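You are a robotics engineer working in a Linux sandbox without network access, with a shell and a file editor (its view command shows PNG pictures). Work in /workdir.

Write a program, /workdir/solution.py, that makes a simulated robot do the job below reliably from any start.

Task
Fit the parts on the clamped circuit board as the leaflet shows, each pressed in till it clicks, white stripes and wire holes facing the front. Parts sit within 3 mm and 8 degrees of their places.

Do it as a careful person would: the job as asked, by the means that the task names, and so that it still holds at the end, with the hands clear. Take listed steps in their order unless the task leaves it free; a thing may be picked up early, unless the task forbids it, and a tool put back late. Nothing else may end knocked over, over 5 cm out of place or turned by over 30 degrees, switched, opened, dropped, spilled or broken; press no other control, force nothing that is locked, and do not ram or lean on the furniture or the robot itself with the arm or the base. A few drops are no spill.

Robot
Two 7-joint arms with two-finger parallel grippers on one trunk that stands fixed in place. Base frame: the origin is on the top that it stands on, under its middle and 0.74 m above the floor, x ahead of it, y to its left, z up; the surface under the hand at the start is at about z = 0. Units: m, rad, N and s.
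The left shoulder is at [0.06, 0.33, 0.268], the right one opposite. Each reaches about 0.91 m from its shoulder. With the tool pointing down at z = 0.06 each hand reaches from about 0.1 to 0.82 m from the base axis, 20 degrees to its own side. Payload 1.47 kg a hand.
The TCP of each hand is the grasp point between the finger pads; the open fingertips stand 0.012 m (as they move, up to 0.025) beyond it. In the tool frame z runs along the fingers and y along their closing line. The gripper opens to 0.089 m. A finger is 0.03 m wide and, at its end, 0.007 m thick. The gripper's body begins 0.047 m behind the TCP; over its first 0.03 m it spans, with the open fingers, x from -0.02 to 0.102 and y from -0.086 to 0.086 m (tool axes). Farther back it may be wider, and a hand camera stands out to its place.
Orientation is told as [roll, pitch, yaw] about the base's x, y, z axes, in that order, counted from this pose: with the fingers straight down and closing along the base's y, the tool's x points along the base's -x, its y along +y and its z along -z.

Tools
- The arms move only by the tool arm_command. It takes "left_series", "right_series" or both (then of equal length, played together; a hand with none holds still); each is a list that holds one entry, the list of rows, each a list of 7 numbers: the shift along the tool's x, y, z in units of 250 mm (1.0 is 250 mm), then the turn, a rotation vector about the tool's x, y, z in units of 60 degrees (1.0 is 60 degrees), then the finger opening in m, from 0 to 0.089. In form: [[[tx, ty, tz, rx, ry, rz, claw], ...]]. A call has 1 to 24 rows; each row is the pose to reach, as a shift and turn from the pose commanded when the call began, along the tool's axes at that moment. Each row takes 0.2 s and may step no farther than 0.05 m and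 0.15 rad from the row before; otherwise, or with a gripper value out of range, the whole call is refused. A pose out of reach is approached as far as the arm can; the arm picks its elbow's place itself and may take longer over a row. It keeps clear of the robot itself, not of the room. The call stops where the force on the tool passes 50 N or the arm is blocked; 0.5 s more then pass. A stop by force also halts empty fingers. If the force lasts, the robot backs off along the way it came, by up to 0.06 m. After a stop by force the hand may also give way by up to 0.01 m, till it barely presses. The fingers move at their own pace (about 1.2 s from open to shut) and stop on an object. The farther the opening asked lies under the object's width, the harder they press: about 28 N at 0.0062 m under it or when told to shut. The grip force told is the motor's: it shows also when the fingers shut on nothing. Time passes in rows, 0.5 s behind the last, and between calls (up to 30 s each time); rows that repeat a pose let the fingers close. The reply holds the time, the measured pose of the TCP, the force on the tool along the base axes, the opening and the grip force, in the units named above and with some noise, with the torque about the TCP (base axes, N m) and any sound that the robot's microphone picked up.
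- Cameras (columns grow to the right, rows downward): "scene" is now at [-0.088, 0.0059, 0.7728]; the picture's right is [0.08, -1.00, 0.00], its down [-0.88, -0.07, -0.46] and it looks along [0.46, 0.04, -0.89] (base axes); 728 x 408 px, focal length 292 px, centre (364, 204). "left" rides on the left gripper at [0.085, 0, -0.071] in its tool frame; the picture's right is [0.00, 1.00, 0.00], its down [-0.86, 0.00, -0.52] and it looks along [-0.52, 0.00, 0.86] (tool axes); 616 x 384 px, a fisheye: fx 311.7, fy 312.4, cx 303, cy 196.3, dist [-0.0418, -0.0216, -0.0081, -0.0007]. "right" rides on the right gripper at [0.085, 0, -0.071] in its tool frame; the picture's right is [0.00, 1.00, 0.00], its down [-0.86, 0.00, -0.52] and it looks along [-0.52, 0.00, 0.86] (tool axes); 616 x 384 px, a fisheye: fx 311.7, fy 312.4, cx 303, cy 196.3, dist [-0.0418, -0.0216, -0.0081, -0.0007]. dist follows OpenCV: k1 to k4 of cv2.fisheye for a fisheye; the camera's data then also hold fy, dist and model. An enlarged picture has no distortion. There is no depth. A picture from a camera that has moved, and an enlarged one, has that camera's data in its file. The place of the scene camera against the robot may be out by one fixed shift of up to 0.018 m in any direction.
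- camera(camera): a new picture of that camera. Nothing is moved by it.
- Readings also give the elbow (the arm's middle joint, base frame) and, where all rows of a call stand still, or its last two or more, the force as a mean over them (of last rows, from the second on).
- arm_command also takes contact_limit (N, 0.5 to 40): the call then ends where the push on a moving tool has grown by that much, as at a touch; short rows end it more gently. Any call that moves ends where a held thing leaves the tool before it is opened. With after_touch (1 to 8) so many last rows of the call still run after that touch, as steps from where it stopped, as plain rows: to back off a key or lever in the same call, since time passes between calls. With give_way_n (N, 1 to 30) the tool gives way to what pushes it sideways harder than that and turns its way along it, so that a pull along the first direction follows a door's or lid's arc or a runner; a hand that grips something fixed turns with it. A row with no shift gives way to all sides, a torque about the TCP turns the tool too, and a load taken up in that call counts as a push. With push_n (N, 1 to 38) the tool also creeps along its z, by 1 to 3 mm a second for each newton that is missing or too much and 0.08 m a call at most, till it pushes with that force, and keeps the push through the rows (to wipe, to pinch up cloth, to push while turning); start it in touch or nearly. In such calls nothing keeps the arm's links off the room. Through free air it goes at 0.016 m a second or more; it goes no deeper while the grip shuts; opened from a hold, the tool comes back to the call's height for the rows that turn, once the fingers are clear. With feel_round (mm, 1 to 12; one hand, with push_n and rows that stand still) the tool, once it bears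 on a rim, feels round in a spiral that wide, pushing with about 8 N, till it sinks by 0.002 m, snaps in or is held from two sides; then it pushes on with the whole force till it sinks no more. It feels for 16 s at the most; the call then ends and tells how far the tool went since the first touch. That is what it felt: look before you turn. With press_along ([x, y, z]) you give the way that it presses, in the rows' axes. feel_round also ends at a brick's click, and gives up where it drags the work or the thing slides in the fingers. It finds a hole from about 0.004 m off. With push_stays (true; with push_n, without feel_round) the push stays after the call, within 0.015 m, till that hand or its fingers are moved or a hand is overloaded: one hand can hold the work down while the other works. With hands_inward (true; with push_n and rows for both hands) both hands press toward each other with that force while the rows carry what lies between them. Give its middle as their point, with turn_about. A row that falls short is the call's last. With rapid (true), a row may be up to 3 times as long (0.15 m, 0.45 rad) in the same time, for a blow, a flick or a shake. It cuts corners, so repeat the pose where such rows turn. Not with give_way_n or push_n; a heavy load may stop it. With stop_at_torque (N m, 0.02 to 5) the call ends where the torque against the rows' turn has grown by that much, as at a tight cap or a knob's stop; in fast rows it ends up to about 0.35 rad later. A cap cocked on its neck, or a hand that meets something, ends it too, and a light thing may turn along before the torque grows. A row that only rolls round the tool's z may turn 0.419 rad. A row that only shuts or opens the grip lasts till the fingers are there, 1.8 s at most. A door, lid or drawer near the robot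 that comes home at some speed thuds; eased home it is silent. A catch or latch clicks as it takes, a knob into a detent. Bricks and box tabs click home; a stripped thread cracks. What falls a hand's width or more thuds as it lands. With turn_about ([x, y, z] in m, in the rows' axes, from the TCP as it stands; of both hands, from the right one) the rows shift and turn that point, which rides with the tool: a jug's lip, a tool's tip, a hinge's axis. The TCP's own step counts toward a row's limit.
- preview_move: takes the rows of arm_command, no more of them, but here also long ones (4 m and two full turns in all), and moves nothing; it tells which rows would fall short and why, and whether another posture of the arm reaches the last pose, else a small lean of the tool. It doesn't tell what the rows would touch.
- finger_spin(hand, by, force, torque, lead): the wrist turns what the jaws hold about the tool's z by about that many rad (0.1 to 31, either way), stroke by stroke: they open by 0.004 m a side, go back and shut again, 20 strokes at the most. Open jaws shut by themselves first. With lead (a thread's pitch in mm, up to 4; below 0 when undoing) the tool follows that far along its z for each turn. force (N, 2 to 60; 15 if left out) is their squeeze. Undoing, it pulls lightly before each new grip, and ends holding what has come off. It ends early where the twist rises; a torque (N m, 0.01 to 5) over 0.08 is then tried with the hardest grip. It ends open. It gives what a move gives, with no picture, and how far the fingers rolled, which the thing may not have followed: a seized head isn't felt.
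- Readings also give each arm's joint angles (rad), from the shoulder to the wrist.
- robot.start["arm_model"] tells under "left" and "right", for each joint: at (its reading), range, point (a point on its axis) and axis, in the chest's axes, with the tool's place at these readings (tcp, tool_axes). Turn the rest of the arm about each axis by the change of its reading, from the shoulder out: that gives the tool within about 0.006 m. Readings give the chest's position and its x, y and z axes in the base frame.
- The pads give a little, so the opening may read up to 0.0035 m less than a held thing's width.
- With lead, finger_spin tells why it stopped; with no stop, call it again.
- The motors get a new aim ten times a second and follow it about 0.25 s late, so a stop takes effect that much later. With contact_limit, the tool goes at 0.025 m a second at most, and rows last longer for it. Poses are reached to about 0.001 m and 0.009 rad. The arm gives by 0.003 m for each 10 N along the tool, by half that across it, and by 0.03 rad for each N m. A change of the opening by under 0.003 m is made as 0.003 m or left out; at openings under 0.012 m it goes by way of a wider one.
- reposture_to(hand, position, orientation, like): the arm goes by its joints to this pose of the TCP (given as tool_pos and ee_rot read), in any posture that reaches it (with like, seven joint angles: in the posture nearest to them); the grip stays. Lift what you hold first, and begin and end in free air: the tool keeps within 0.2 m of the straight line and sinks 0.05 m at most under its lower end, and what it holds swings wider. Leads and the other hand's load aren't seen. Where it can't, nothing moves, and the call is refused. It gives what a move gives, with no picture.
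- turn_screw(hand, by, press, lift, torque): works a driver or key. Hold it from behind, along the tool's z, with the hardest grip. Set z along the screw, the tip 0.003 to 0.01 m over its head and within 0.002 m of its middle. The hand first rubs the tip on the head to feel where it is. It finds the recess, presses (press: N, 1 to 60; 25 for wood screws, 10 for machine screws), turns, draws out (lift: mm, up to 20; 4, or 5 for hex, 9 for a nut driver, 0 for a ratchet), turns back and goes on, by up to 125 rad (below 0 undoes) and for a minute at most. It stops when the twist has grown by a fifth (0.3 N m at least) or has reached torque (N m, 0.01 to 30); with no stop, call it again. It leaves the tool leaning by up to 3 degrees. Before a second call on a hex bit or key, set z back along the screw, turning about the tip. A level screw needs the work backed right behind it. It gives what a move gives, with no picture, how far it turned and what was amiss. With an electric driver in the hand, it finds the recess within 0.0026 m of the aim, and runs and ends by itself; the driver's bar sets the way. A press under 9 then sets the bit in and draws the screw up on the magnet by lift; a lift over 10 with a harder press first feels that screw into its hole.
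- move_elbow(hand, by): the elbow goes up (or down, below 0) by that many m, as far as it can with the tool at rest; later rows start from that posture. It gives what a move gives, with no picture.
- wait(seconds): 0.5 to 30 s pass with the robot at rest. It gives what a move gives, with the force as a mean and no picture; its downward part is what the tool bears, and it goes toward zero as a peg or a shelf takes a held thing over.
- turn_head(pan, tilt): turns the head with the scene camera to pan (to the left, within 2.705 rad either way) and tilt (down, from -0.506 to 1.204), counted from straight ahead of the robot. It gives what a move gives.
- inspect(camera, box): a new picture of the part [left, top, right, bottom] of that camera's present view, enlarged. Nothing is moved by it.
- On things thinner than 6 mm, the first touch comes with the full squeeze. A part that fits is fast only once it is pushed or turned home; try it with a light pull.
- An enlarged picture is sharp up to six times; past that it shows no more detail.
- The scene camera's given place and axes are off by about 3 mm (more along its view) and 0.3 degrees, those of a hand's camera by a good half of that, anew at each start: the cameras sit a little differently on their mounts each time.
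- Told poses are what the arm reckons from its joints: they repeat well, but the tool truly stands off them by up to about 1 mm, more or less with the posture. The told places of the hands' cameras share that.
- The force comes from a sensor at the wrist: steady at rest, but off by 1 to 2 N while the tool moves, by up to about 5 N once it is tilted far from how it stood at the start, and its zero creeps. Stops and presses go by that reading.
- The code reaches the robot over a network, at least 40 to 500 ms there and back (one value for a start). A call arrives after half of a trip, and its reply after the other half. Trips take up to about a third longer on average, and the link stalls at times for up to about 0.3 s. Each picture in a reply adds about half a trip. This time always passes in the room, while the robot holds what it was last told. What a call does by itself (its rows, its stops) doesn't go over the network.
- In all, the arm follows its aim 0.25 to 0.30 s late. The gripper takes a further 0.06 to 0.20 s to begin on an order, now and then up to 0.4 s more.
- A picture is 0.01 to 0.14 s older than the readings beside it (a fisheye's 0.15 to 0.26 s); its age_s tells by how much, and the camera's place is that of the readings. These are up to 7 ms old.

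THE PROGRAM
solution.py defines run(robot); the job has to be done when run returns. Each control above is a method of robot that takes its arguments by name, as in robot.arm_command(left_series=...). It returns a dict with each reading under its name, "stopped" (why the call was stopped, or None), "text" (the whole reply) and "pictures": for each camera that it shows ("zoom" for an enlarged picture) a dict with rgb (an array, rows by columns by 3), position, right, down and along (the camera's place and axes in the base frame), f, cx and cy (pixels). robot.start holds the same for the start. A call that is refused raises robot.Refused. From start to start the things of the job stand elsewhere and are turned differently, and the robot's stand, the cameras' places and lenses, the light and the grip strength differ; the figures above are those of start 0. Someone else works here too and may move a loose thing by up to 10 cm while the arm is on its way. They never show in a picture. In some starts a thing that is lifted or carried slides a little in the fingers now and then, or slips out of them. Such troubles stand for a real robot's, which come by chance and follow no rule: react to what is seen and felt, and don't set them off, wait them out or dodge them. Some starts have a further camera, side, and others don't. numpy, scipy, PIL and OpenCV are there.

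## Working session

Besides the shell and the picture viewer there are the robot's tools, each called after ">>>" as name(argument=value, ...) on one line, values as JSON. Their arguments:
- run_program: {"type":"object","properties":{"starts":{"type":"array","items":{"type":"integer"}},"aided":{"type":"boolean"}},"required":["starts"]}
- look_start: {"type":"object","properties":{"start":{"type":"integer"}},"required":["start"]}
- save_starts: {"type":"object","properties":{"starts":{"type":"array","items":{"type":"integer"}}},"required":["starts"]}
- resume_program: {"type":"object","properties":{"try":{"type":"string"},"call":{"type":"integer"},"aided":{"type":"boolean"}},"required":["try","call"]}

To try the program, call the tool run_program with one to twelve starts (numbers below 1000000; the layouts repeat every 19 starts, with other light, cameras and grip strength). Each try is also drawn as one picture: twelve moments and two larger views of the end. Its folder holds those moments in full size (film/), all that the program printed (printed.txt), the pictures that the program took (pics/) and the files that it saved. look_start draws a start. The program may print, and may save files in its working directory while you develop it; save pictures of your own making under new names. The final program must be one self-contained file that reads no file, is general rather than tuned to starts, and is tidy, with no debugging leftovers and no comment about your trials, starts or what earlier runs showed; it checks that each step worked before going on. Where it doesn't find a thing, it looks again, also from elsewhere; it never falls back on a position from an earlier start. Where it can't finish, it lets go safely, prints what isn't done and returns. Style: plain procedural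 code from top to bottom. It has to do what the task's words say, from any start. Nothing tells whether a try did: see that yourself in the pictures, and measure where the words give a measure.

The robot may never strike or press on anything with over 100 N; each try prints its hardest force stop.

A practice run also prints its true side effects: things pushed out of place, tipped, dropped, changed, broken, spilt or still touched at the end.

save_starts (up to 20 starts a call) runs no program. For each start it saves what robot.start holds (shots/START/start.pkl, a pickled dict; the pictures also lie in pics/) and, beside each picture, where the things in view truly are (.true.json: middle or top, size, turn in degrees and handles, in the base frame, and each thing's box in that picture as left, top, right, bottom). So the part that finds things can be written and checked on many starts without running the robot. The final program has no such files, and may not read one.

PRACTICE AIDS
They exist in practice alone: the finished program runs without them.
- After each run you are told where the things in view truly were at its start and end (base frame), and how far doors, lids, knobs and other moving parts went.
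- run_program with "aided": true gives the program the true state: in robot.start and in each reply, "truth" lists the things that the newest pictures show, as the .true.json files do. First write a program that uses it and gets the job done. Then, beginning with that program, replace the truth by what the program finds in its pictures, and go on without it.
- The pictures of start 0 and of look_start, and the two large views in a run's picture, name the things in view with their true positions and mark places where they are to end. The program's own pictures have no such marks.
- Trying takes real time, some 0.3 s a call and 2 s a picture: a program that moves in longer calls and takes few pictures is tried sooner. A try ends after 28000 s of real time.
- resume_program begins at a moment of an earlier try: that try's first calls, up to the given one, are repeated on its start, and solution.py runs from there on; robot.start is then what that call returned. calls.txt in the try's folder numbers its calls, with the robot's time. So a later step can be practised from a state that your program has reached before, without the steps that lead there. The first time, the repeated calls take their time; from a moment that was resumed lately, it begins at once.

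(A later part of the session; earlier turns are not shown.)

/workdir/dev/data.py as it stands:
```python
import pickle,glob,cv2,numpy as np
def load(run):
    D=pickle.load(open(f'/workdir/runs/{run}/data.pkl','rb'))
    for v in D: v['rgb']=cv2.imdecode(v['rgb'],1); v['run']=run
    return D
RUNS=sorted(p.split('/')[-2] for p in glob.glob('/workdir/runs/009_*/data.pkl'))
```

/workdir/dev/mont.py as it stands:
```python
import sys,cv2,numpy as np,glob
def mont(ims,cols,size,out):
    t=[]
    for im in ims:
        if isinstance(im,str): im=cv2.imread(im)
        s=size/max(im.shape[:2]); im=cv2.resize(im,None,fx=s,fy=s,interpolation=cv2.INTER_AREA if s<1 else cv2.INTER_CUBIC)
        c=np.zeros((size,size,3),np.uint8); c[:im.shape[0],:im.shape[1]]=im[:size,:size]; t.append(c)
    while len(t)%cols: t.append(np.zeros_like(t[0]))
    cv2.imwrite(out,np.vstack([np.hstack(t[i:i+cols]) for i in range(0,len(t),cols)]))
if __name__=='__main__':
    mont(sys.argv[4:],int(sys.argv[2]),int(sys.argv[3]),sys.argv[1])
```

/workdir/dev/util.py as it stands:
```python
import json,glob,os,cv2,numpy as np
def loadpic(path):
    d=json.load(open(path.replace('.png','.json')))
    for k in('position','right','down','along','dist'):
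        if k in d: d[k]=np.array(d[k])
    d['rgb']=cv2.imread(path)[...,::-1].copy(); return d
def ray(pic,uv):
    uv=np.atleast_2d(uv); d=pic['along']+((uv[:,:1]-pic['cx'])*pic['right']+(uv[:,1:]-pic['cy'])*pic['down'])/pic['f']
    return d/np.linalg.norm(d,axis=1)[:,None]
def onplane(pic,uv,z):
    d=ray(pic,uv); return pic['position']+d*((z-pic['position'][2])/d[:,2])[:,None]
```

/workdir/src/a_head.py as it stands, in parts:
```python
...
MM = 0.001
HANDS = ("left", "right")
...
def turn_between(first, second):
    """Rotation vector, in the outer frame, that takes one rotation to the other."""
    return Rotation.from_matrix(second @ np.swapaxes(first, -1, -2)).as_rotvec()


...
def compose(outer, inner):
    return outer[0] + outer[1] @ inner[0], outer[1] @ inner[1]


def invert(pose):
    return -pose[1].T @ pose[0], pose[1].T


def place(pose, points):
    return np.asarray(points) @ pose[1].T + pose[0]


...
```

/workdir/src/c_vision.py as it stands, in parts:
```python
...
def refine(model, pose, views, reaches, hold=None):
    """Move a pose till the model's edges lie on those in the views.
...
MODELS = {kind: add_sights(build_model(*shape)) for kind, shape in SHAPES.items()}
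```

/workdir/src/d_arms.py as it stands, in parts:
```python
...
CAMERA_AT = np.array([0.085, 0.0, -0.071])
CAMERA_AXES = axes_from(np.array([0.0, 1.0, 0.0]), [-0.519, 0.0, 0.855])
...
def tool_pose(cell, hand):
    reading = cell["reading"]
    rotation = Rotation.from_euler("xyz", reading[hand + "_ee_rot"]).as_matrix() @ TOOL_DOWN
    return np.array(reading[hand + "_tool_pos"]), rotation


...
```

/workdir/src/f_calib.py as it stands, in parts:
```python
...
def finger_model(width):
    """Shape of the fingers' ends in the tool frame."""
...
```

```bash
cd /workdir/runs/010_start0; python ../../dev/mont.py /workdir/pics/m.png 4 450 d058*.jpg d094*.jpg d095*.jpg d097*.jpg d128*.jpg d129*.jpg d161*.jpg d347*.jpg; cd ../..; ./lg 010_start0 | grep -n "dab\|press\|aim" | sed -n 6,34p | cut -c1-130;  ./lg 010_start0 | grep "=====\|press\|standing\|LOST" | tail -32 | cut -c1-130
```

```text
93:376 aim 5 [ 1.406 -2.526 0.001]
94:376 dab 0 0 1.650 LIM9 [-0.7, 0.3, -0.3] [0.125 0.187 1.646]
95:376 press LIM12 snap None -0.2 [346.1 -91.4 57.4] 0.014
151:585 aim 4 [-0.336 -2.797 0. ]
153:585 aim 5 [-0.4 -2.969 0.001]
154:585 dab 0 0 7.726 LIM3 [-0.2, -0.4, -0.1] [-0.588 0.851 7.733]
155:585 dab 1.4 0.0 8.131 LIM5 [-0.3, -0.8, 0.4] [ 1.012 -0.849 8.133]
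156:585 dab -1.4 1.714e-16 8.408 LIM5 [1.3, 0.0, 1.2] [-0.888 0.751 8.433]
157:585 dab -0.700 -1.212 7.659 LIM8 [-1.2, -3.3, 4.5] [-0.188 0.451 7.633]
158:585 dab 0.700 1.212 6.435 LIM9 [-0.4, -0.6, 0.0] [ 0.812 -0.949 6.433]
159:585 dab 0.700 -1.212 6.527 LIM8 [-0.2, -0.3, 0.1] [1.612 1.251 6.533]
160:586 dab -0.699 1.212 8.172 LIM7 [1.8, -1.0, 2.6] [-0.488 -0.849 8.133]
161:586 dab 0 0 8.272 LIM5 [-0.4, -0.2, -0.2] [ 0.012 -0.549 8.233]
162:586 dab 2.8 0.0 6.623 LIM9 [-0.2, -0.6, 0.0] [3.212 0.251 6.633]
163:586 dab -2.8 3.429e-16 6.423 LIM7 [-0.3, -0.7, 0.2] [-3.288 0.251 6.433]
164:586 dab -2.424 -1.399 6.323 LIM9 [-0.3, -0.4, 0.3] [-2.088 1.451 6.333]
165:586 press LIM14 None None -0.199 [350.9 48.6 63.6] 0.022
168:587 aim 4 [-0.624 -3.003 0. ]
170:587 aim 5 [-0.536 -3.036 -0. ]
171:587 dab 0 0 7.522 LIM4 [0.0, -1.1, 0.5] [ 0.232 -0.161 7.514]
172:587 dab 1.4 0.0 7.571 LIM5 [-2.2, -2.4, 0.5] [ 0.932 -0.361 7.514]
173:587 dab -1.4 1.714e-16 6.297 LIM9 [-0.1, -0.5, 0.1] [-1.368 0.239 6.314]
174:587 dab -0.700 -1.212 6.192 LIM8 [-0.1, -0.5, 0.4] [-0.368 1.639 6.214]
175:587 dab 0.700 1.212 7.492 LIM6 [-0.7, -0.5, 0.6] [-0.068 -0.161 7.514]
176:587 dab 0.700 -1.212 7.547 LIM4 [-0.5, -0.5, -0.2] [-0.068 0.739 7.514]
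177:587 dab -0.699 1.212 7.793 LIM7 [0.9, -0.4, -0.1] [ 0.132 -0.661 7.814]
178:587 dab 0 0 6.747 LIM8 [-0.6, -0.4, 0.6] [ 0.332 -0.161 6.714]
179:587 dab 2.8 0.0 6.092 LIM9 [-0.4, -0.6, 0.1] [ 3.432 -0.061 6.114]
180:587 dab -2.8 3.429e-16 6.292 LIM9 [-0.2, -0.5, 0.5] [-2.768 0.239 6.314]
27 LOST right output terminal 0.010
376 press LIM12 snap None -0.2 [346.1 -91.4 57.4] 0.014
376 standing d059 right 50.0 [0. 0. 0.2] [ 0. 0.1 -0. ]
376 ===== 2 dimming module 1155.8
379 LOST left dimming module 0.011
385 LOST right dimming module 0.014
586 press LIM14 None None -0.199 [350.9 48.6 63.6] 0.022
589 press LIM14 None None 0.1 [357.1 46. 62.3] 0.022
764 press LIM16 None None -0.200 [350.9 44.1 61.2] 0.014
984 press LIM15 None None 0.100 [350.8 49.1 61.3] 0.022
3155 press LIM16 None None 0.399 [346.6 46.2 64.1] 0.022
7026 ===== 3 film capacitor 15195.0
7149 ===== 4 output capacitor 16415.2
7215 LOST right output capacitor 0.008
7245 press None None None 16.8 [419.7 -96. 62. ] 0.015
7245 standing d848 right -45.0 [-0. -0. -2.4] [-0. -0. -0.]
7276 press None None None 17.7 [421.2 -98.6 62.6] 0.016
7283 ===== 5 output capacitor 19593.1
7304 press LIM16 None None 0.300 [386.9 -96.5 66. ] 0.016
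7306 press None None None 17.7 [384.7 -95.4 61.9] 0.016
7307 press LIM13 None None 0.0 [378.3 -94.5 61.5] 0.015
7327 press None None None 15.4 [391.5 -95.9 64.4] 0.016
7329 press None None None 14.1 [385.8 -95.7 61.3] 0.016
7329 standing d917 right -30.0 [ 0. 0. -1.4] [ 0. -0. 0.]
7349 press None None None 17.3 [388.6 -89. 64.7] 0.015
7351 press LIM15 None None 0.099 [ 380.3 -100.9 63.4] 0.015
7351 standing d945 right -30.0 [ 0. -0. -2.5] [ 0. -0. -0.]
7447 ===== 6 ring choke 21838.9
7451 LOST left ring choke 0.016
7513 ===== 7 transistor cooler 22451.6
7756 ===== 8 transformer 23294.5
7810 ===== 9 bulk capacitor 23598.6
```

View /workdir/pics/m.png

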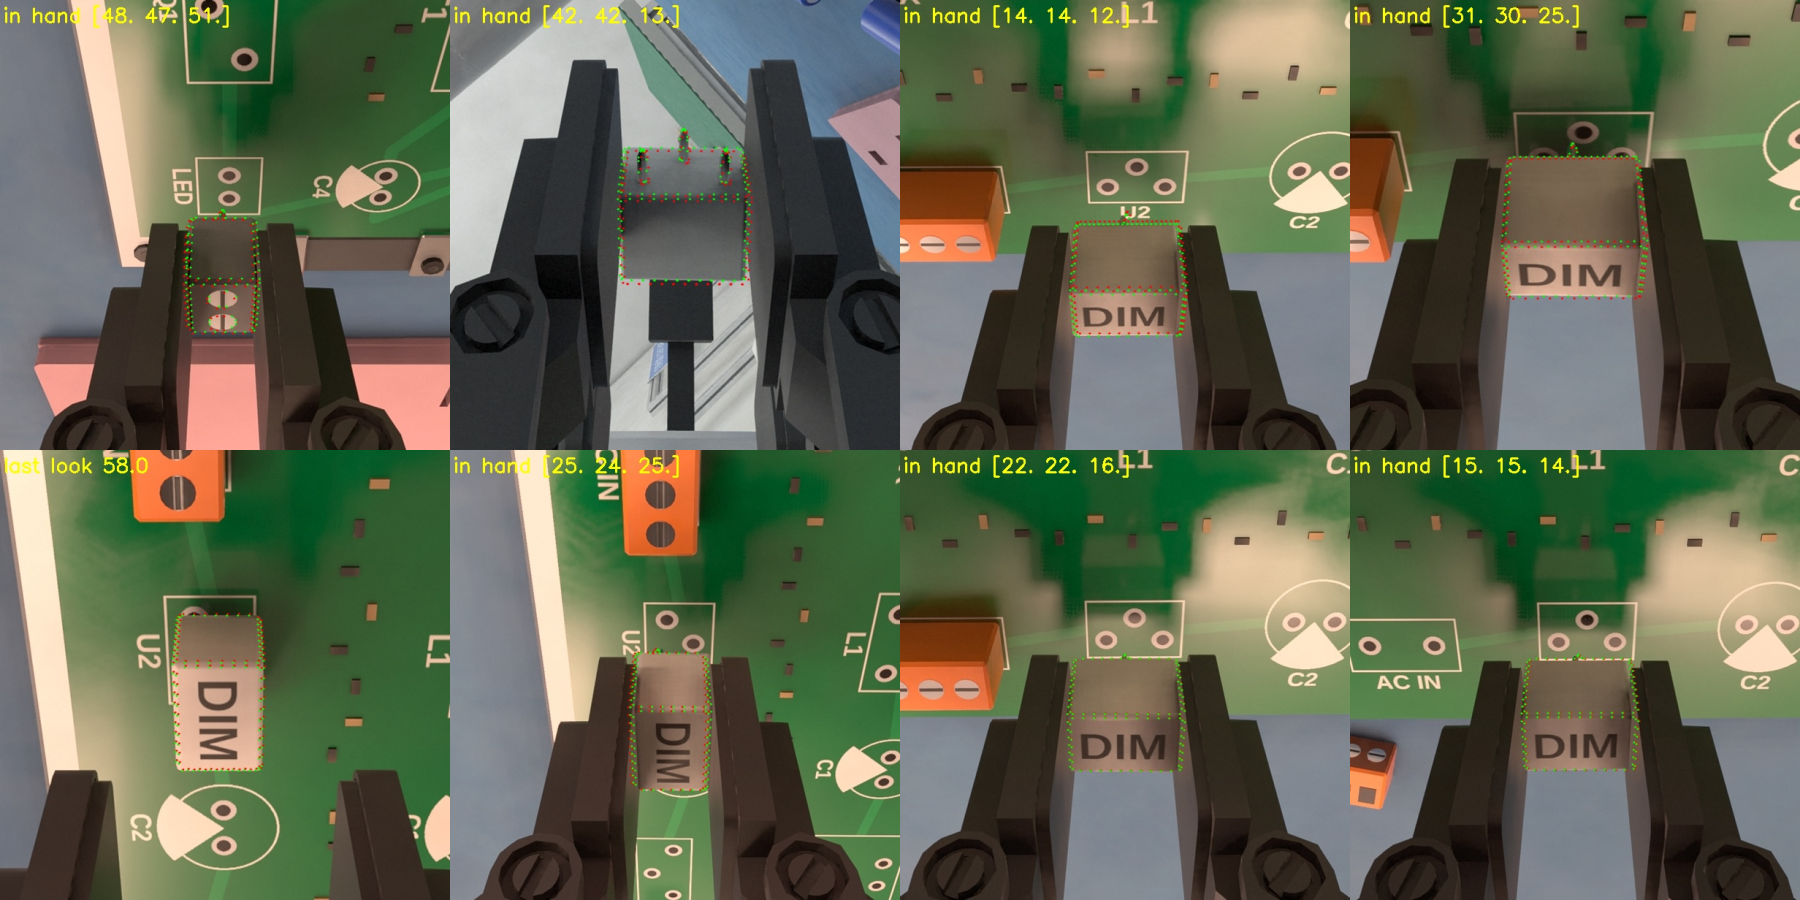

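```bash
cd /workdir; export OMP_NUM_THREADS=1 OPENBLAS_NUM_THREADS=1; cat >> dev/lib.py <<'E'
def dload(run,n):
    f=glob.glob(f'/workdir/runs/{run}/d{n:03d}_*.pkl')[0]; d=pickle.load(open(f,'rb'))
    for v in d['views']: v['rgb']=cv2.imdecode(v['rgb'],1)
    return d
E
cat > dev/t1.py <<'E'
from lib import *
for n in (3,4,5,6,11,12,15,16,53,57,58,94,95,129,340,347):
    d=dload('010_start0',n); v=d['views'][0]; T=invert(v['tool']); m=MODELS[d['kind']]
    fm=finger_model(v['width']); 
    w=dict(v,at=place(T,v['at']),axes=T[1]@v['axes'])
    p=refine(fm,(np.zeros(3),np.eye(3)),[w],(2,1,.5),np.diag([0,0,0,1e3,1e3,1e3]))
    print(n,v['camera'],'cam',((w['at']-CAMERA_AT)/MM).round(1),np.degrees(turn_between(CAMERA_AXES,w['axes'])).round(2),'start',(place(compose(T,d['start']),m['middle'])/MM).round(1),'fit',(place(compose(T,d['pose']),m['middle'])/MM).round(1),'fingers',(p[0]/MM).round(1),v['centre'].round(),round(v['f']),v['width'])
E
python dev/t1.py; grep -m1 " cell" runs/010_start0/log.txt | cut -c 250-
```

```text
3 left cam [ 0.9 -1.1 -0.8] [ 0.04  0.14 -0.08] start [-14.5  -0.1  65. ] fit [-14.8  -0.1  64.9] fingers [-0.4  0.1 -0.1] [310. 189.] 1244 0.04
4 left cam [ 1.  -1.9 -0.8] [-0.07  0.17 -0.03] start [-14.8   0.8  19.8] fit [-14.8  -0.1  20. ] fingers [-3.  -0.6  3.6] [300. -25.] 998 0.026
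5 right cam [-0.8  2.4  1.9] [-0.05  0.04  0.02] start [ 0.   0.2 28.1] fit [ 0.1  2.  30.7] fingers [ 4.5 -0.8 -4.2] [306. 202.] 826 0.026
6 right cam [-0.7  2.2  1.8] [-0.08  0.14 -0.03] start [ 0.1  2.  30.7] fit [ 0.5  2.5 30.6] fingers [ 4.7 -1.  -4.5] [293. 216.] 841 0.026
11 right cam [-1.1  0.1  2.1] [ 0.08  0.19 -0.01] start [-15.1  -0.3  66. ] fit [-16.4   1.9  65.7] fingers [ 0.   0.2 -0.1] [310. 192.] 1246 0.0319
12 right cam [-2.4  2.4  3.7] [ 0.04  0.17 -0.09] start [-15.2   0.   20.8] fit [-15.2  -0.1  20.9] fingers [ 7.1  1.1 -9.7] [306. -25.] 1007 0.018
15 left cam [ 1.8 -1.  -0.9] [ 0.03  0.03 -0.11] start [-15.5   0.3  65.9] fit [-15.1  -2.2  66. ] fingers [ 0.5  0.3 -0.6] [306. 187.] 1244 0.0319
16 left cam [ 1.2 -2.1 -0.2] [-0.07  0.09  0.03] start [-14.6   0.2  20.8] fit [-14.6  -0.5  20.8] fingers [-3.4 -0.8  4.7] [308. -22.] 1010 0.018
53 right cam [-2.3  2.3  3.8] [-0.03  0.11 -0.1 ] start [-15.6  -0.3  21.2] fit [-14.8   0.4  22.4] fingers [ 4.4  1.6 -6. ] [310. -25.] 1015 0.0141
57 left cam [ 1.3 -1.9 -0.2] [-0.13  0.04  0.04] start [-15.    0.5  18.2] fit [-15.   -0.2  18.1] fingers [-4.7 -0.5  6.3] [304. -34.] 982 0.0141
58 right cam [-0.4  0.4  1.7] [-0.03  0.17 -0.06] start [ 1.4  0.2 27.9] fit [ 1.6  0.6 28.1] fingers [-3.4  0.7  5. ] [303. 227.] 815 0.0141
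94 left cam [ 1.1 -1.8 -0.5] [-0.05  0.16 -0.02] start [-14.9  -0.2  22. ] fit [-14.7  -0.6  22.6] fingers [-3.3 -0.6  4.4] [310. -19.] 1020 0.022
95 right cam [-1.6 -0.2  1.9] [ 0.02  0.22 -0.04] start [ 0.8  1.  28.3] fit [ 0.3  0.7 28.1] fingers [-3.4 -0.   3.8] [305. 229.] 820 0.022
129 right cam [0.3 0.6 1.7] [-0.08  0.21 -0.11] start [ 0.   0.2 26.9] fit [-0.1  0.5 26.9] fingers [-0.   1.1  1.5] [304. 204.] 822 0.0147
340 right cam [-2.4  2.5  3.6] [-0.01  0.11 -0.08] start [-15.2  -0.1  21.1] fit [-15.8  -0.1  20.7] fingers [  8.5   0.7 -11.8] [308. -25.] 1014 0.022
347 right cam [-1.5 -0.3  1.7] [ 0.1   0.2  -0.07] start [ 0.4  0.7 27.9] fit [ 0.4  0.5 28. ] fingers [-3.2 -0.2  3.6] [308. 209.] 824 0.022
0.008  0.013 -0.   ]
```

```bash
cd /workdir; export OMP_NUM_THREADS=1 OPENBLAS_NUM_THREADS=1; cat > dev/t1.py <<'E'
from lib import *
import json
F=sorted(glob.glob('/workdir/runs/010_start0/d0[0-9][0-9]_*.pkl')+glob.glob('/workdir/runs/010_start0/d1[0-9][0-9]_*.pkl'))
V=[v for f in F for v in pickle.load(open(f,'rb'))['views']]
for h in HANDS:
    W=[v for v in V if v['camera']==h]
    E=np.array([v['at']-place(v['tool'],CAMERA_AT) for v in W])/MM; R=np.array([v['tool'][1] for v in W])
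    A=np.concatenate([R,np.tile(np.eye(3),(len(W),1,1))],2).reshape(-1,6); x=np.linalg.lstsq(A,E.ravel())[0]
    print(h,len(W),'tool',x[:3],'world',x[3:],'resid',(E.ravel()-A@x).reshape(-1,3).std(0),np.abs(E.ravel()-A@x).max(), 'tool only',np.einsum('nij,ni->nj',R,E).std(0))
for r in RUNS:
  D=load(r)
  for h in HANDS:
    W=[v for v in D if v['camera']==h and v['tag']=='fingers' or v['camera']==h and v['tag'] in('part','board')]
    E=np.array([v['at']-place(v['tool'],CAMERA_AT) for v in W])/MM; R=np.array([v['tool'][1] for v in W])
    A=np.concatenate([R,np.tile(np.eye(3),(len(W),1,1))],2).reshape(-1,6); x=np.linalg.lstsq(A,E.ravel(),rcond=0.03)[0]
    print(r,h,len(W),'tool',x[:3].round(1),'world',x[3:].round(1),'resid',(E.ravel()-A@x).reshape(-1,3).std(0).round(1))
for n in range(6):
    s=pickle.load(open(f'/workdir/shots/{n}/start.pkl','rb'))
    for h in HANDS:
        t=tool_pose({'reading':s},h); print(n,h,((np.array(s['pictures'][h]['position'])-place(t,CAMERA_AT))/MM).round(1),end='   ')
    print()
E
python dev/t1.py
```

```text
left 171 tool [ 1.413 -1.156 -0.29 ] world [-0.293 -0.034  0.741] resid [0.163 0.157 0.152] 0.4294525698906029 tool only [0.291 0.283 0.197]
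right 148 tool [-1.02   1.106  3.314] world [-0.487  1.176  1.452] resid [0.157 0.166 0.169] 0.5625482518678253 tool only [0.843 0.983 0.369]
009_start11 left 10 tool [0.  0.1 0.5] world [ 0.3 -0.   0.8] resid [0.1 0.1 0.1]
009_start11 right 18 tool [0.  0.1 0.1] world [ 0.5 -0.9  0.9] resid [0.1 0.1 0.2]
009_start14 left 10 tool [ 0.1  0.  -1.4] world [ 0.2 -0.1 -1.3] resid [0.2 0.1 0.1]
009_start14 right 18 tool [ 0.2 -0.   0.4] world [-0.1 -0.9  1.2] resid [0.2 0.2 0.3]
009_start16 left 9 tool [ 0.1 -0.2  1.6] world [0.2 0.  2.1] resid [0.4 0.2 0.4]
009_start16 right 14 tool [ 0.1  0.  -0.1] world [-0.3 -1.1  0.8] resid [0.2 0.2 0.4]
009_start5 left 16 tool [ 0.1 -0.  -0.2] world [-0.  -0.2  0.2] resid [0.2 0.1 0.2]
009_start5 right 9 tool [ 0.2 -0.1 -0.8] world [-1.2 -0.4  0.3] resid [0.1 0.2 0.1]
009_start6 left 14 tool [ 0.2  0.1 -3. ] world [-0.2  0.1 -2.6] resid [0.2 0.2 0.2]
009_start6 right 14 tool [ 0.2 -0.  -3.4] world [ 0.4  1.  -2.4] resid [0.2 0.2 0.2]
009_start7 left 10 tool [ 0.2 -0.1  0.2] world [-0.5  0.1  0.6] resid [0.1 0.2 0.2]
009_start7 right 14 tool [ 0.1  0.  -1.3] world [ 0.2  1.3 -0.2] resid [0.2 0.2 0.3]
009_start8 left 14 tool [ 0.1 -0.1 -0.1] world [0.2 0.1 0. ] resid [0.2 0.1 0.2]
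009_start8 right 14 tool [ 0.1 -0.  -1.1] world [ 0.9 -0.4 -0.3] resid [0.2 0.3 0.3]
009_start9 left 10 tool [ 0.  -0.   0.6] world [-0.2  0.   0.9] resid [0.2 0.2 0.1]
009_start9 right 18 tool [ 0.1  0.  -0.4] world [-0.3  1.2  0.4] resid [0.2 0.2 0.2]
0 left [-0.3 -0.2  0.4]   0 right [-0.4  1.   1. ]   
1 left [-0.2 -0.3  0.6]   1 right [-0.9  0.1  0.8]   
2 left [-0.2  0.3  0.5]   2 right [1.3 0.3 1.1]   
3 left [0.  0.1 0.3]   3 right [0.9 0.1 0.7]   
4 left [-0.2 -0.2  0.2]   4 right [-1.5  0.   1.1]   
5 left [-0.3 -0.3  0.6]   5 right [-1.2 -0.7  0.9]   
```

```bash
cd /workdir; rm -f runs/010_start0/d[3-9][6-9][0-9]*.pkl runs/010_start0/d[4-9]*.pkl runs/010_start0/d1[0-9][0-9][0-9]*; du -sh runs/010_start0; grep -n inspect runs/010_start0/calls.txt | sed -n 14,34p | tr '\n' ' '; sed -n 180,240p runs/010_start0/calls.txt | awk '{printf "%s@%s:%s ", $1,$2, substr($4,1,4)}'; ls runs/010_start0/pics | head -40 | tr '\n' ' '
```

```text
1.5G	runs/010_start0
96:96 139.7 s inspect 100:100 144.2 s inspect 118:118 168.0 s inspect 121:121 171.1 s inspect 124:124 173.6 s inspect 128:128 182.4 s inspect 143:143 203.1 s inspect 152:152 227.1 s inspect 155:155 230.9 s inspect 158:158 236.0 s inspect 164:164 245.2 s inspect 167:167 248.4 s inspect 170:170 252.8 s inspect 173:173 257.4 s inspect 176:176 260.1 s inspect 183:183 275.9 s inspect 201:201 302.4 s inspect 214:214 325.0 s inspect 221:221 335.1 s inspect 224:224 338.4 s inspect 227:227 342.9 s inspect 180@272.6:repo 181@274.7:repo 182@275.8:wait 183@275.9:insp 184@276.8:arm_ 185@277.9:wait 186@280.1:arm_ 187@281.2:wait 188@282.0:arm_ 189@283.1:wait 190@283.9:arm_ 191@284.9:wait 192@285.8:arm_ 193@286.9:wait 194@288.1:arm_ 195@289.7:arm_ 196@292.1:arm_ 197@296.8:repo 198@299.2:repo 199@301.3:repo 200@302.4:wait 201@302.4:insp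 202@303.8:arm_ 203@304.8:wait 204@306.8:arm_ 205@307.9:wait 206@309.3:arm_ 207@310.5:arm_ 208@311.7:arm_ 209@313.8:repo 210@316.2:repo 211@322.3:repo 212@323.8:arm_ 213@324.9:wait 214@325.0:insp 215@325.8:arm_ 216@327.6:arm_ 217@330.5:repo 218@332.4:repo 219@333.9:repo 220@335.0:wait 221@335.1:insp 222@337.2:repo 223@338.3:wait 224@338.4:insp 225@341.8:repo 226@342.9:wait 227@342.9:insp 228@344.8:arm_ 229@347.1:repo 230@349.0:repo 231@350.9:repo 232@352.0:wait 233@352.1:insp 234@354.0:repo 235@355.1:wait 236@355.2:insp 237@358.6:repo 238@359.7:wait 239@359.7:insp 240@363.3:repo 000_left.json 000_left.png 000_right.json 000_right.png 000_scene.json 000_scene.png 007_scene.json 007_scene.png 010_zoom.json 010_zoom.png 014_zoom.json 014_zoom.png 017_zoom.json 017_zoom.png 023_zoom.json 023_zoom.png 027_zoom.json 027_zoom.png 031_zoom.json 031_zoom.png 034_zoom.json 034_zoom.png 041_zoom.json 041_zoom.png 045_zoom.json 045_zoom.png 050_zoom.json 050_zoom.png 073_zoom.json 073_zoom.png 097_zoom.json 097_zoom.png 1000_zoom.json 1000_zoom.png 10025_zoom.json 10025_zoom.png 10029_zoom.json 10029_zoom.png 10036_zoom.json 10036_zoom.png 
```

```bash
cd /workdir; ls; wc -l src/*.py dev/*.py; cat build.sh; cat dev/dbg.py; cat src/a_head.py src/b_models.py
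```

```text
build.sh
dev
lg
pics
runs
shots
solution.py
src
start0
    94 src/a_head.py
   154 src/b_models.py
   289 src/c_vision.py
    56 src/c_xboard.py
   148 src/d_arms.py
   170 src/e_move.py
    31 src/f_calib.py
   197 src/f_survey.py
   125 src/g_find.py
   228 src/h_grasp.py
   211 src/i_fit.py
    60 dev/base.py
    22 dev/cal.py
    70 dev/collect.py
     6 dev/data.py
    36 dev/dbg.py
    34 dev/fing.py
    15 dev/fit1.py
    26 dev/fit2.py
    35 dev/kin0.py
    31 dev/lib.py
    11 dev/mont.py
    19 dev/mot0.py
     8 dev/ov.py
    43 dev/shape.py
     8 dev/showkind.py
    27 dev/sv.py
    21 dev/t1.py
     8 dev/truth.py
    11 dev/util.py
  2194 total
#!/bin/bash
cd /workdir
if [ "$1" = final ]; then cat src/*.py | grep -v '^\s*debug(' > solution.py; else cat src/*.py dev/dbg.py > solution.py; fi
python -c "import solution" && wc -l solution.py


import os, time
np.set_printoptions(precision=3, suppress=True, linewidth=250)
_N = [0]
def _ov(v, model, pose, text, start=None):
    im = np.clip((v['rgb'][..., ::-1] / 255.) ** 0.8 * 255, 0, 255).astype(np.uint8)
    for ps, col in ((start, (0, 0, 255)), (pose, (0, 255, 0))):
        if ps is None: continue
        p, d, w = visible_edges(model, place(invert(ps), v['at']))
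        for q in project(v, place(ps, p))[::2]: cv2.circle(im, tuple((q * 16).astype(int).tolist()), 14, col, -1, cv2.LINE_AA, 4)
    cv2.putText(im, text, (4, 30), 0, 0.9, (0, 255, 255), 2)
    return im
def _save(tag, ims, views, **k):
    _N[0] += 1
    cv2.imwrite(f'd{_N[0]:03d}_{tag}.jpg', np.hstack(ims))
    import pickle
    pickle.dump(dict(k, views=[{a: (cv2.imencode('.png', b)[1] if a == 'rgb' else b) for a, b in v.items() if isinstance(a, str) and a not in ('paints', 'colours')} for v in views]), open(f'd{_N[0]:03d}_{tag}.pkl', 'wb'))
    return f'd{_N[0]:03d}'
def debug(tag, *a):
    if tag == 'swing' and not a[-1]: return
    if tag == 'map':
        odd, wt, spots = a; _N[0] += 1
        im = (np.dstack([odd, odd, np.maximum(odd, (wt < 1e-3) * .4)]).clip(0, 1) * 255).astype(np.uint8)
        cv2.imwrite(f'd{_N[0]:03d}_map.jpg', np.ascontiguousarray(im.transpose(1, 0, 2)[::-1, ::-1]))
        a = [f'd{_N[0]:03d}'] + [f"\n    {s['point'][:2]} {s['strength']:.2f} {np.array(s['looks']).round(2)}" for s in spots]
    elif tag == 'examine':
        wanted, middle, (score, pose, kind), views = a
        n = _save('examine', [_ov(v, MODELS[kind or wanted], pose, f'{kind} {score:.0f}') for v in views], views, wanted=wanted, point=middle, kind=kind, pose=pose) if views else 'NOVIEW'
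        a = [n, wanted, middle, '->', kind, round(max(score, -99))] + ([place(pose, MODELS[kind]['middle']), 'tilt', round(np.degrees(np.arccos(pose[1][2, 2])))] if kind else [])
    elif tag in ('last look', 'in hand', 'standing'):
        model, start, pose, score, v = a; kind = [k for k in MODELS if MODELS[k] is model][0]
        n = _save(tag.replace(' ', ''), [_ov(v, model, pose, f'{tag} {np.round(score)}', start)], [v], kind=kind, start=start, pose=pose)
        R = v['tool'][1] if tag == 'in hand' else np.eye(3)
        a = [n, v['camera'], np.round(score), ((place(pose, model['middle']) - place(start, model['middle'])) @ R / MM).round(1), np.degrees(turn_between(start[1], pose[1]) @ R).round(1)]
    with open('log.txt', 'a') as f: print(f'{time.process_time():.0f}', tag, *a, file=f)
"""Fit eleven through-hole parts on the clamped board, in the leaflet's order.

A lying part is taken by its pin end with one hand and passed to the other hand,
which takes it by its top. Poses come from fitting shape models to pictures.
A pose is a pair (position, rotation matrix); lengths are in m unless marked mm.
"""
import itertools

import cv2
import numpy as np
from scipy.optimize import least_squares
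from scipy.sparse import csr_matrix
from scipy.spatial import ConvexHull
from scipy.spatial.transform import Rotation

MM = 0.001
HANDS = ("left", "right")
OTHER = {"left": "right", "right": "left"}
SIDE = {"left": 1, "right": -1}
UP = np.array([0.0, 0.0, 1.0])
TOOL_DOWN = np.diag([-1.0, 1.0, -1.0])


# ---------------------------------------------------------------- geometry

def turn(vector):
    return Rotation.from_rotvec(vector).as_matrix()


def turn_between(first, second):
    """Rotation vector, in the outer frame, that takes one rotation to the other."""
    return Rotation.from_matrix(second @ np.swapaxes(first, -1, -2)).as_rotvec()


def unit(vector):
    vector = np.asarray(vector, float)
    return vector / (np.linalg.norm(vector, axis=-1, keepdims=True) + 1e-12)


def axes_from(x, z):
    """Rotation with the given z axis and its x axis as near to x as can be."""
    z = unit(z)
    x = unit(x - z * np.dot(x, z))
    return np.stack([x, np.cross(z, x), z], 1)


def compose(outer, inner):
    return outer[0] + outer[1] @ inner[0], outer[1] @ inner[1]


def invert(pose):
    return -pose[1].T @ pose[0], pose[1].T


def place(pose, points):
    return np.asarray(points) @ pose[1].T + pose[0]


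def shifted(pose, by):
    return pose[0] + by, pose[1]


def box(pose, low, high):
    """Obstacle (middle, axes, half sizes) that spans low..high (mm) in a pose's frame."""
    low, high = np.array(low) * MM, np.array(high) * MM
    return place(pose, (low + high) / 2), pose[1], (high - low) / 2


def grown(boxes, margin):
    return [(middle, axes, half + margin) for middle, axes, half in boxes]


def box_distance(points, boxes):
    """Signed distance of each point to the nearest of the boxes."""
    nearest = np.full(points.shape[:-1], 1.0)
    for middle, axes, half in boxes:
        over = np.abs((points - middle) @ axes) - half
        outside = np.sqrt((np.maximum(over, 0) ** 2).sum(-1))
        nearest = np.minimum(nearest, outside + np.minimum(over.max(-1), 0))
    return nearest


def corners_of(low, high):
    return np.array(list(itertools.product(*zip(low, high)))) * MM


def meets_boxes(eye, points, boxes):
    """Which of the rays from an eye through the points meet one of the boxes."""
    met = np.zeros(points.shape[:-1], bool)
    for middle, axes, half in boxes:
        start, rate = (eye - middle) @ axes, (points - eye) @ axes + 1e-9
        near, far = (-half * np.sign(rate) - start) / rate, (half * np.sign(rate) - start) / rate
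        met |= np.maximum(near.max(-1), 0) < far.min(-1)
    return met


# ---------------------------------------------------------------- shapes of the parts
# A part's frame (mm): the origin is the middle of its underside, z is up and its front faces -y.

def block(paint, low, high, bevel=0.0):
    """A convex solid (paint, corner points): a box with bevelled edges."""
    middle, half = (np.array(high) + low) / 2, (np.array(high) - low) / 2
    return paint, np.array([middle + sign * (half - bevel + bevel * axis)
                            for sign in itertools.product((-1, 1), repeat=3) for axis in np.eye(3)])


def barrel(paint, profile, x=0.0, y=0.0, angles=np.arange(0, 360, 11.25)):
    """A convex solid of revolution about z, from its (radius, height) profile."""
    angles = np.radians(angles)
    return paint, np.array([(x + r * np.sin(a), y - r * np.cos(a), z) for r, z in profile for a in angles])


def lettering(top, inked, blank):
    """Strips (from x, to x) of a part's top that are printed on, and strips that are not."""
    return [block(paint, (a, -2, top - 1), (b, 2, top + 0.15))
            for paint, strips in (("ink", inked), ("blank", blank)) for a, b in strips]


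def terminal(paint, length, screws):
    solids = [block(paint, (-length / 2, -7, 0), (length / 2, 7, 17), 0.8)]
    for x in screws:
        solids += [barrel("any", ((2.8, 16), (2.8, 17.3)), x, angles=np.arange(0, 360, 30)),
                   block("hole", (x - 2.6, -7.3, 3), (x + 2.6, -6, 10))]
    return solids


def can(paint, radius, height):
    return [barrel(paint, ((radius - 0.8, 0), (radius, 0.8), (radius, height - 0.8), (radius - 0.8, height))),
            barrel("any", ((radius - 2, height - 1), (radius - 2, height + 0.3))),
            barrel("white", ((radius + 0.1, 1), (radius + 0.1, height - 0.7), (radius - 0.7, height + 0.1),
                             (radius - 2.2, height + 0.1)), angles=np.linspace(-33, 33, 7))]


def choke():
    ring = [barrel("coil", ((12, -6.3), (12.5, -5.8), (12.5, 5.8), (12, 6.3))),
            barrel("any", ((5.6, -6.5), (5.6, 6.5)), angles=np.arange(0, 360, 30))]
    return ([block("black", (-14, -10, 0), (14, 10, 4), 0.7)]
            + [(paint, points[:, [0, 2, 1]] + (0, 0, 15.8)) for paint, points in ring])


def cooler():
    return ([block("metal", (-17, -3, 0), (17, 0, 30), 0.4), block("black", (-8.5, -8, 2), (8.5, -2, 20))]
            + [block("metal", (x - 0.7, -1, 0), (x + 0.7, 8, 30)) for x in np.linspace(-16.4, 16.4, 7)])


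def transformer():
    return [block("black", (-19, -16, 0), (19, 16, 2.6), 0.8), block("black", (-19, -7, 2), (19, 7, 28), 1),
            block("yellow", (-13, -15, 6), (13, 15, 24), 1.5), block("white", (-15, -5, 27), (15, 5, 28.2)),
            *lettering(28.2, [(3.5, 6)], [(-6, -3.5)])]


def dimmer():
    return [block("white", (-11, -7.5, 0), (11, 7.5, 18), 0.55), *lettering(18, [(-1.3, 0.1), (6.7, 8)], [(-6, -4)])]


def film():
    return [block("yellow", (-13, -6, 0), (13, 6, 20), 0.6), *lettering(20, [(0.4, 1.6)], [(-2.7, -0.9)])]


SHAPES = {
    "mains terminal": (terminal("orange", 26, (-8, 0, 8)), ((-8, 0), (8, 0))),
    "output terminal": (terminal("grey", 18, (-4, 4)), ((-4, 0), (4, 0))),
    "dimming module": (dimmer(), ((-7, -3), (7, -3), (0, 3.5))),
    "film capacitor": (film(), ((-9, 0), (9, 0))),
    "output capacitor": (can("blue", 8, 25), ((-3.75, 0), (3.75, 0))),
    "ring choke": (choke(), ((-9, -5), (9, -5), (-9, 5), (9, 5))),
    "transistor cooler": (cooler(), ((-12, 3), (12, 3), (0, -4))),
    "transformer": (transformer(), ((-12, -11), (12, -11), (-6, 11), (6, 11))),
    "bulk capacitor": (can("black", 11, 35), ((-5, 0), (5, 0))),
}
# How far up from its underside (mm) the fingers reach that hold a part by its foot.
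FOOT = {"mains terminal": 6.5, "output terminal": 6.5, "dimming module": 7, "film capacitor": 8, "output capacitor": 10,
        "ring choke": 7, "transistor cooler": 12, "transformer": 11, "bulk capacitor": 15}
PLACES = [("mains terminal", -92, -34), ("output terminal", 96, -34), ("dimming module", -46, -30),
          ("film capacitor", -92, 28), ("output capacitor", 96, 40), ("output capacitor", 96, 4),
          ("ring choke", -46, 28), ("transistor cooler", 47, -34), ("transformer", 47, 26),
          ("bulk capacitor", -2, 30), ("bulk capacitor", -2, -28)]
HOLES = np.array([(x + dx, y + dy, 0) for kind, x, y in PLACES for dx, dy in SHAPES[kind][1]]) * MM
BOARD_TOP = 0.024
PIN_LENGTH = 6.0
PAINTS = ["orange", "yellow", "blue", "coil", "black", "grey", "white", "metal", "pin", "hole", "ink", "blank", "any"]
EDGE_WEIGHTS = {"pin": 1.8, "metal": 0.4, "coil": 0.5, "hole": 1.5, "ink": 0.0, "blank": 0.0}


def sample_solid(paint, points):
    """Samples along the edges and over the faces of a convex solid, and its bounding planes."""
    hull = ConvexHull(points * MM)
    normals, edges, faces = hull.equations[:, :3], [], []
    random = np.random.default_rng(0)
    for face, (corners, neighbours) in enumerate(zip(hull.points[hull.simplices], hull.neighbors)):
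        for k, other in enumerate(neighbours):
            if other > face and normals[face] @ normals[other] < 0.9999:
                a, b = np.delete(corners, k, 0)
                length = np.linalg.norm(b - a) / MM
                count = max(1, round(length))
                edges += [(*(a + (b - a) * (i + 0.5) / count), *unit(b - a), *normals[face], *normals[other],
                           length / count * EDGE_WEIGHTS.get(paint, 1)) for i in range(count)]
        area = np.linalg.norm(np.cross(corners[1] - corners[0], corners[2] - corners[0])) / 2 / MM ** 2
        patch = 0.4 if np.ptp(points, axis=0).max() < 8 else 4.0
        faces += [(*(share @ corners), *normals[face], patch, PAINTS.index(paint))
                  for share in random.dirichlet((1, 1, 1), int(area / patch + random.random()))]
    return np.array(edges), np.array(faces).reshape(-1, 8), np.unique(hull.equations.round(7), axis=0)


def build_model(solids, pins=()):
    spikes = [barrel("pin", ((0.7, 0), (0.7, 1.5 - PIN_LENGTH), (0.2, -PIN_LENGTH)), x, y, np.arange(0, 360, 36))
              for x, y in pins]
    edges, faces, planes = zip(*(sample_solid(*solid) for solid in solids + spikes))
    corners = np.vstack([points for _, points in solids + spikes]) * MM
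    return {"edges": np.vstack(edges), "faces": np.vstack(faces), "planes": np.vstack(planes[:len(solids)]),
            "firsts": np.cumsum([0] + [len(group) for group in planes[:len(solids) - 1]]),
            "corners": corners[ConvexHull(corners).vertices], "middle": (corners.min(0) + corners.max(0)) / 2,
            "low": corners.min(0), "high": corners.max(0), "top": corners[:, 2].max(), "round": len(solids[0][1]) > 24}


def is_hidden(model, points, eye):
    """Which of the points have one of the model's solids between them and the eye."""
    normals, offsets = model["planes"][:, :3], model["planes"][:, 3] + 0.08 * MM
    outside = points @ normals.T + offsets
    rate = eye @ normals.T + offsets - outside
    crossing = -outside / np.where(rate == 0, 1e-12, rate)
    enters = np.maximum.reduceat(np.where(rate < 0, crossing, 0), model["firsts"], 1)
    leaves = np.minimum.reduceat(np.where(rate >= 0, crossing, 1), model["firsts"], 1)
    return (np.maximum(enters, 0) < leaves).any(1)


def visible_edges(model, eye):
    """Points, directions and lengths (mm; creases count less) of the edge samples seen from an eye."""
    edges = model["edges"]
    rays = unit(eye - edges[:, :3])
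    first, second = (edges[:, 6:9] * rays).sum(1), (edges[:, 9:12] * rays).sum(1)
    bend = (edges[:, 6:9] * edges[:, 9:12]).sum(1)
    outline = first * second < 0
    crease = (first > 0) & (second > 0) & (bend < 0.75)
    weight = edges[:, 12] * np.linalg.norm(np.cross(edges[:, 3:6], rays), axis=1)
    weight *= outline + crease * np.where(bend < 0.3, 0.6, 0.25)
    edges, weight = edges[weight > 0.02], weight[weight > 0.02]
    seen = ~is_hidden(model, edges[:, :3], eye)
    return edges[seen, :3], edges[seen, 3:6], weight[seen]


def visible_faces(model, eye):
    """Points, paints and apparent areas (mm2) of the face samples seen from an eye."""
    faces = model["faces"]
    facing = (faces[:, 3:6] * unit(eye - faces[:, :3])).sum(1)
    faces, facing = faces[facing > 0.15], facing[facing > 0.15]
    seen = ~is_hidden(model, faces[:, :3], eye)
    return faces[seen, :3], faces[seen, 7].astype(int), (faces[:, 6] * facing)[seen]
```

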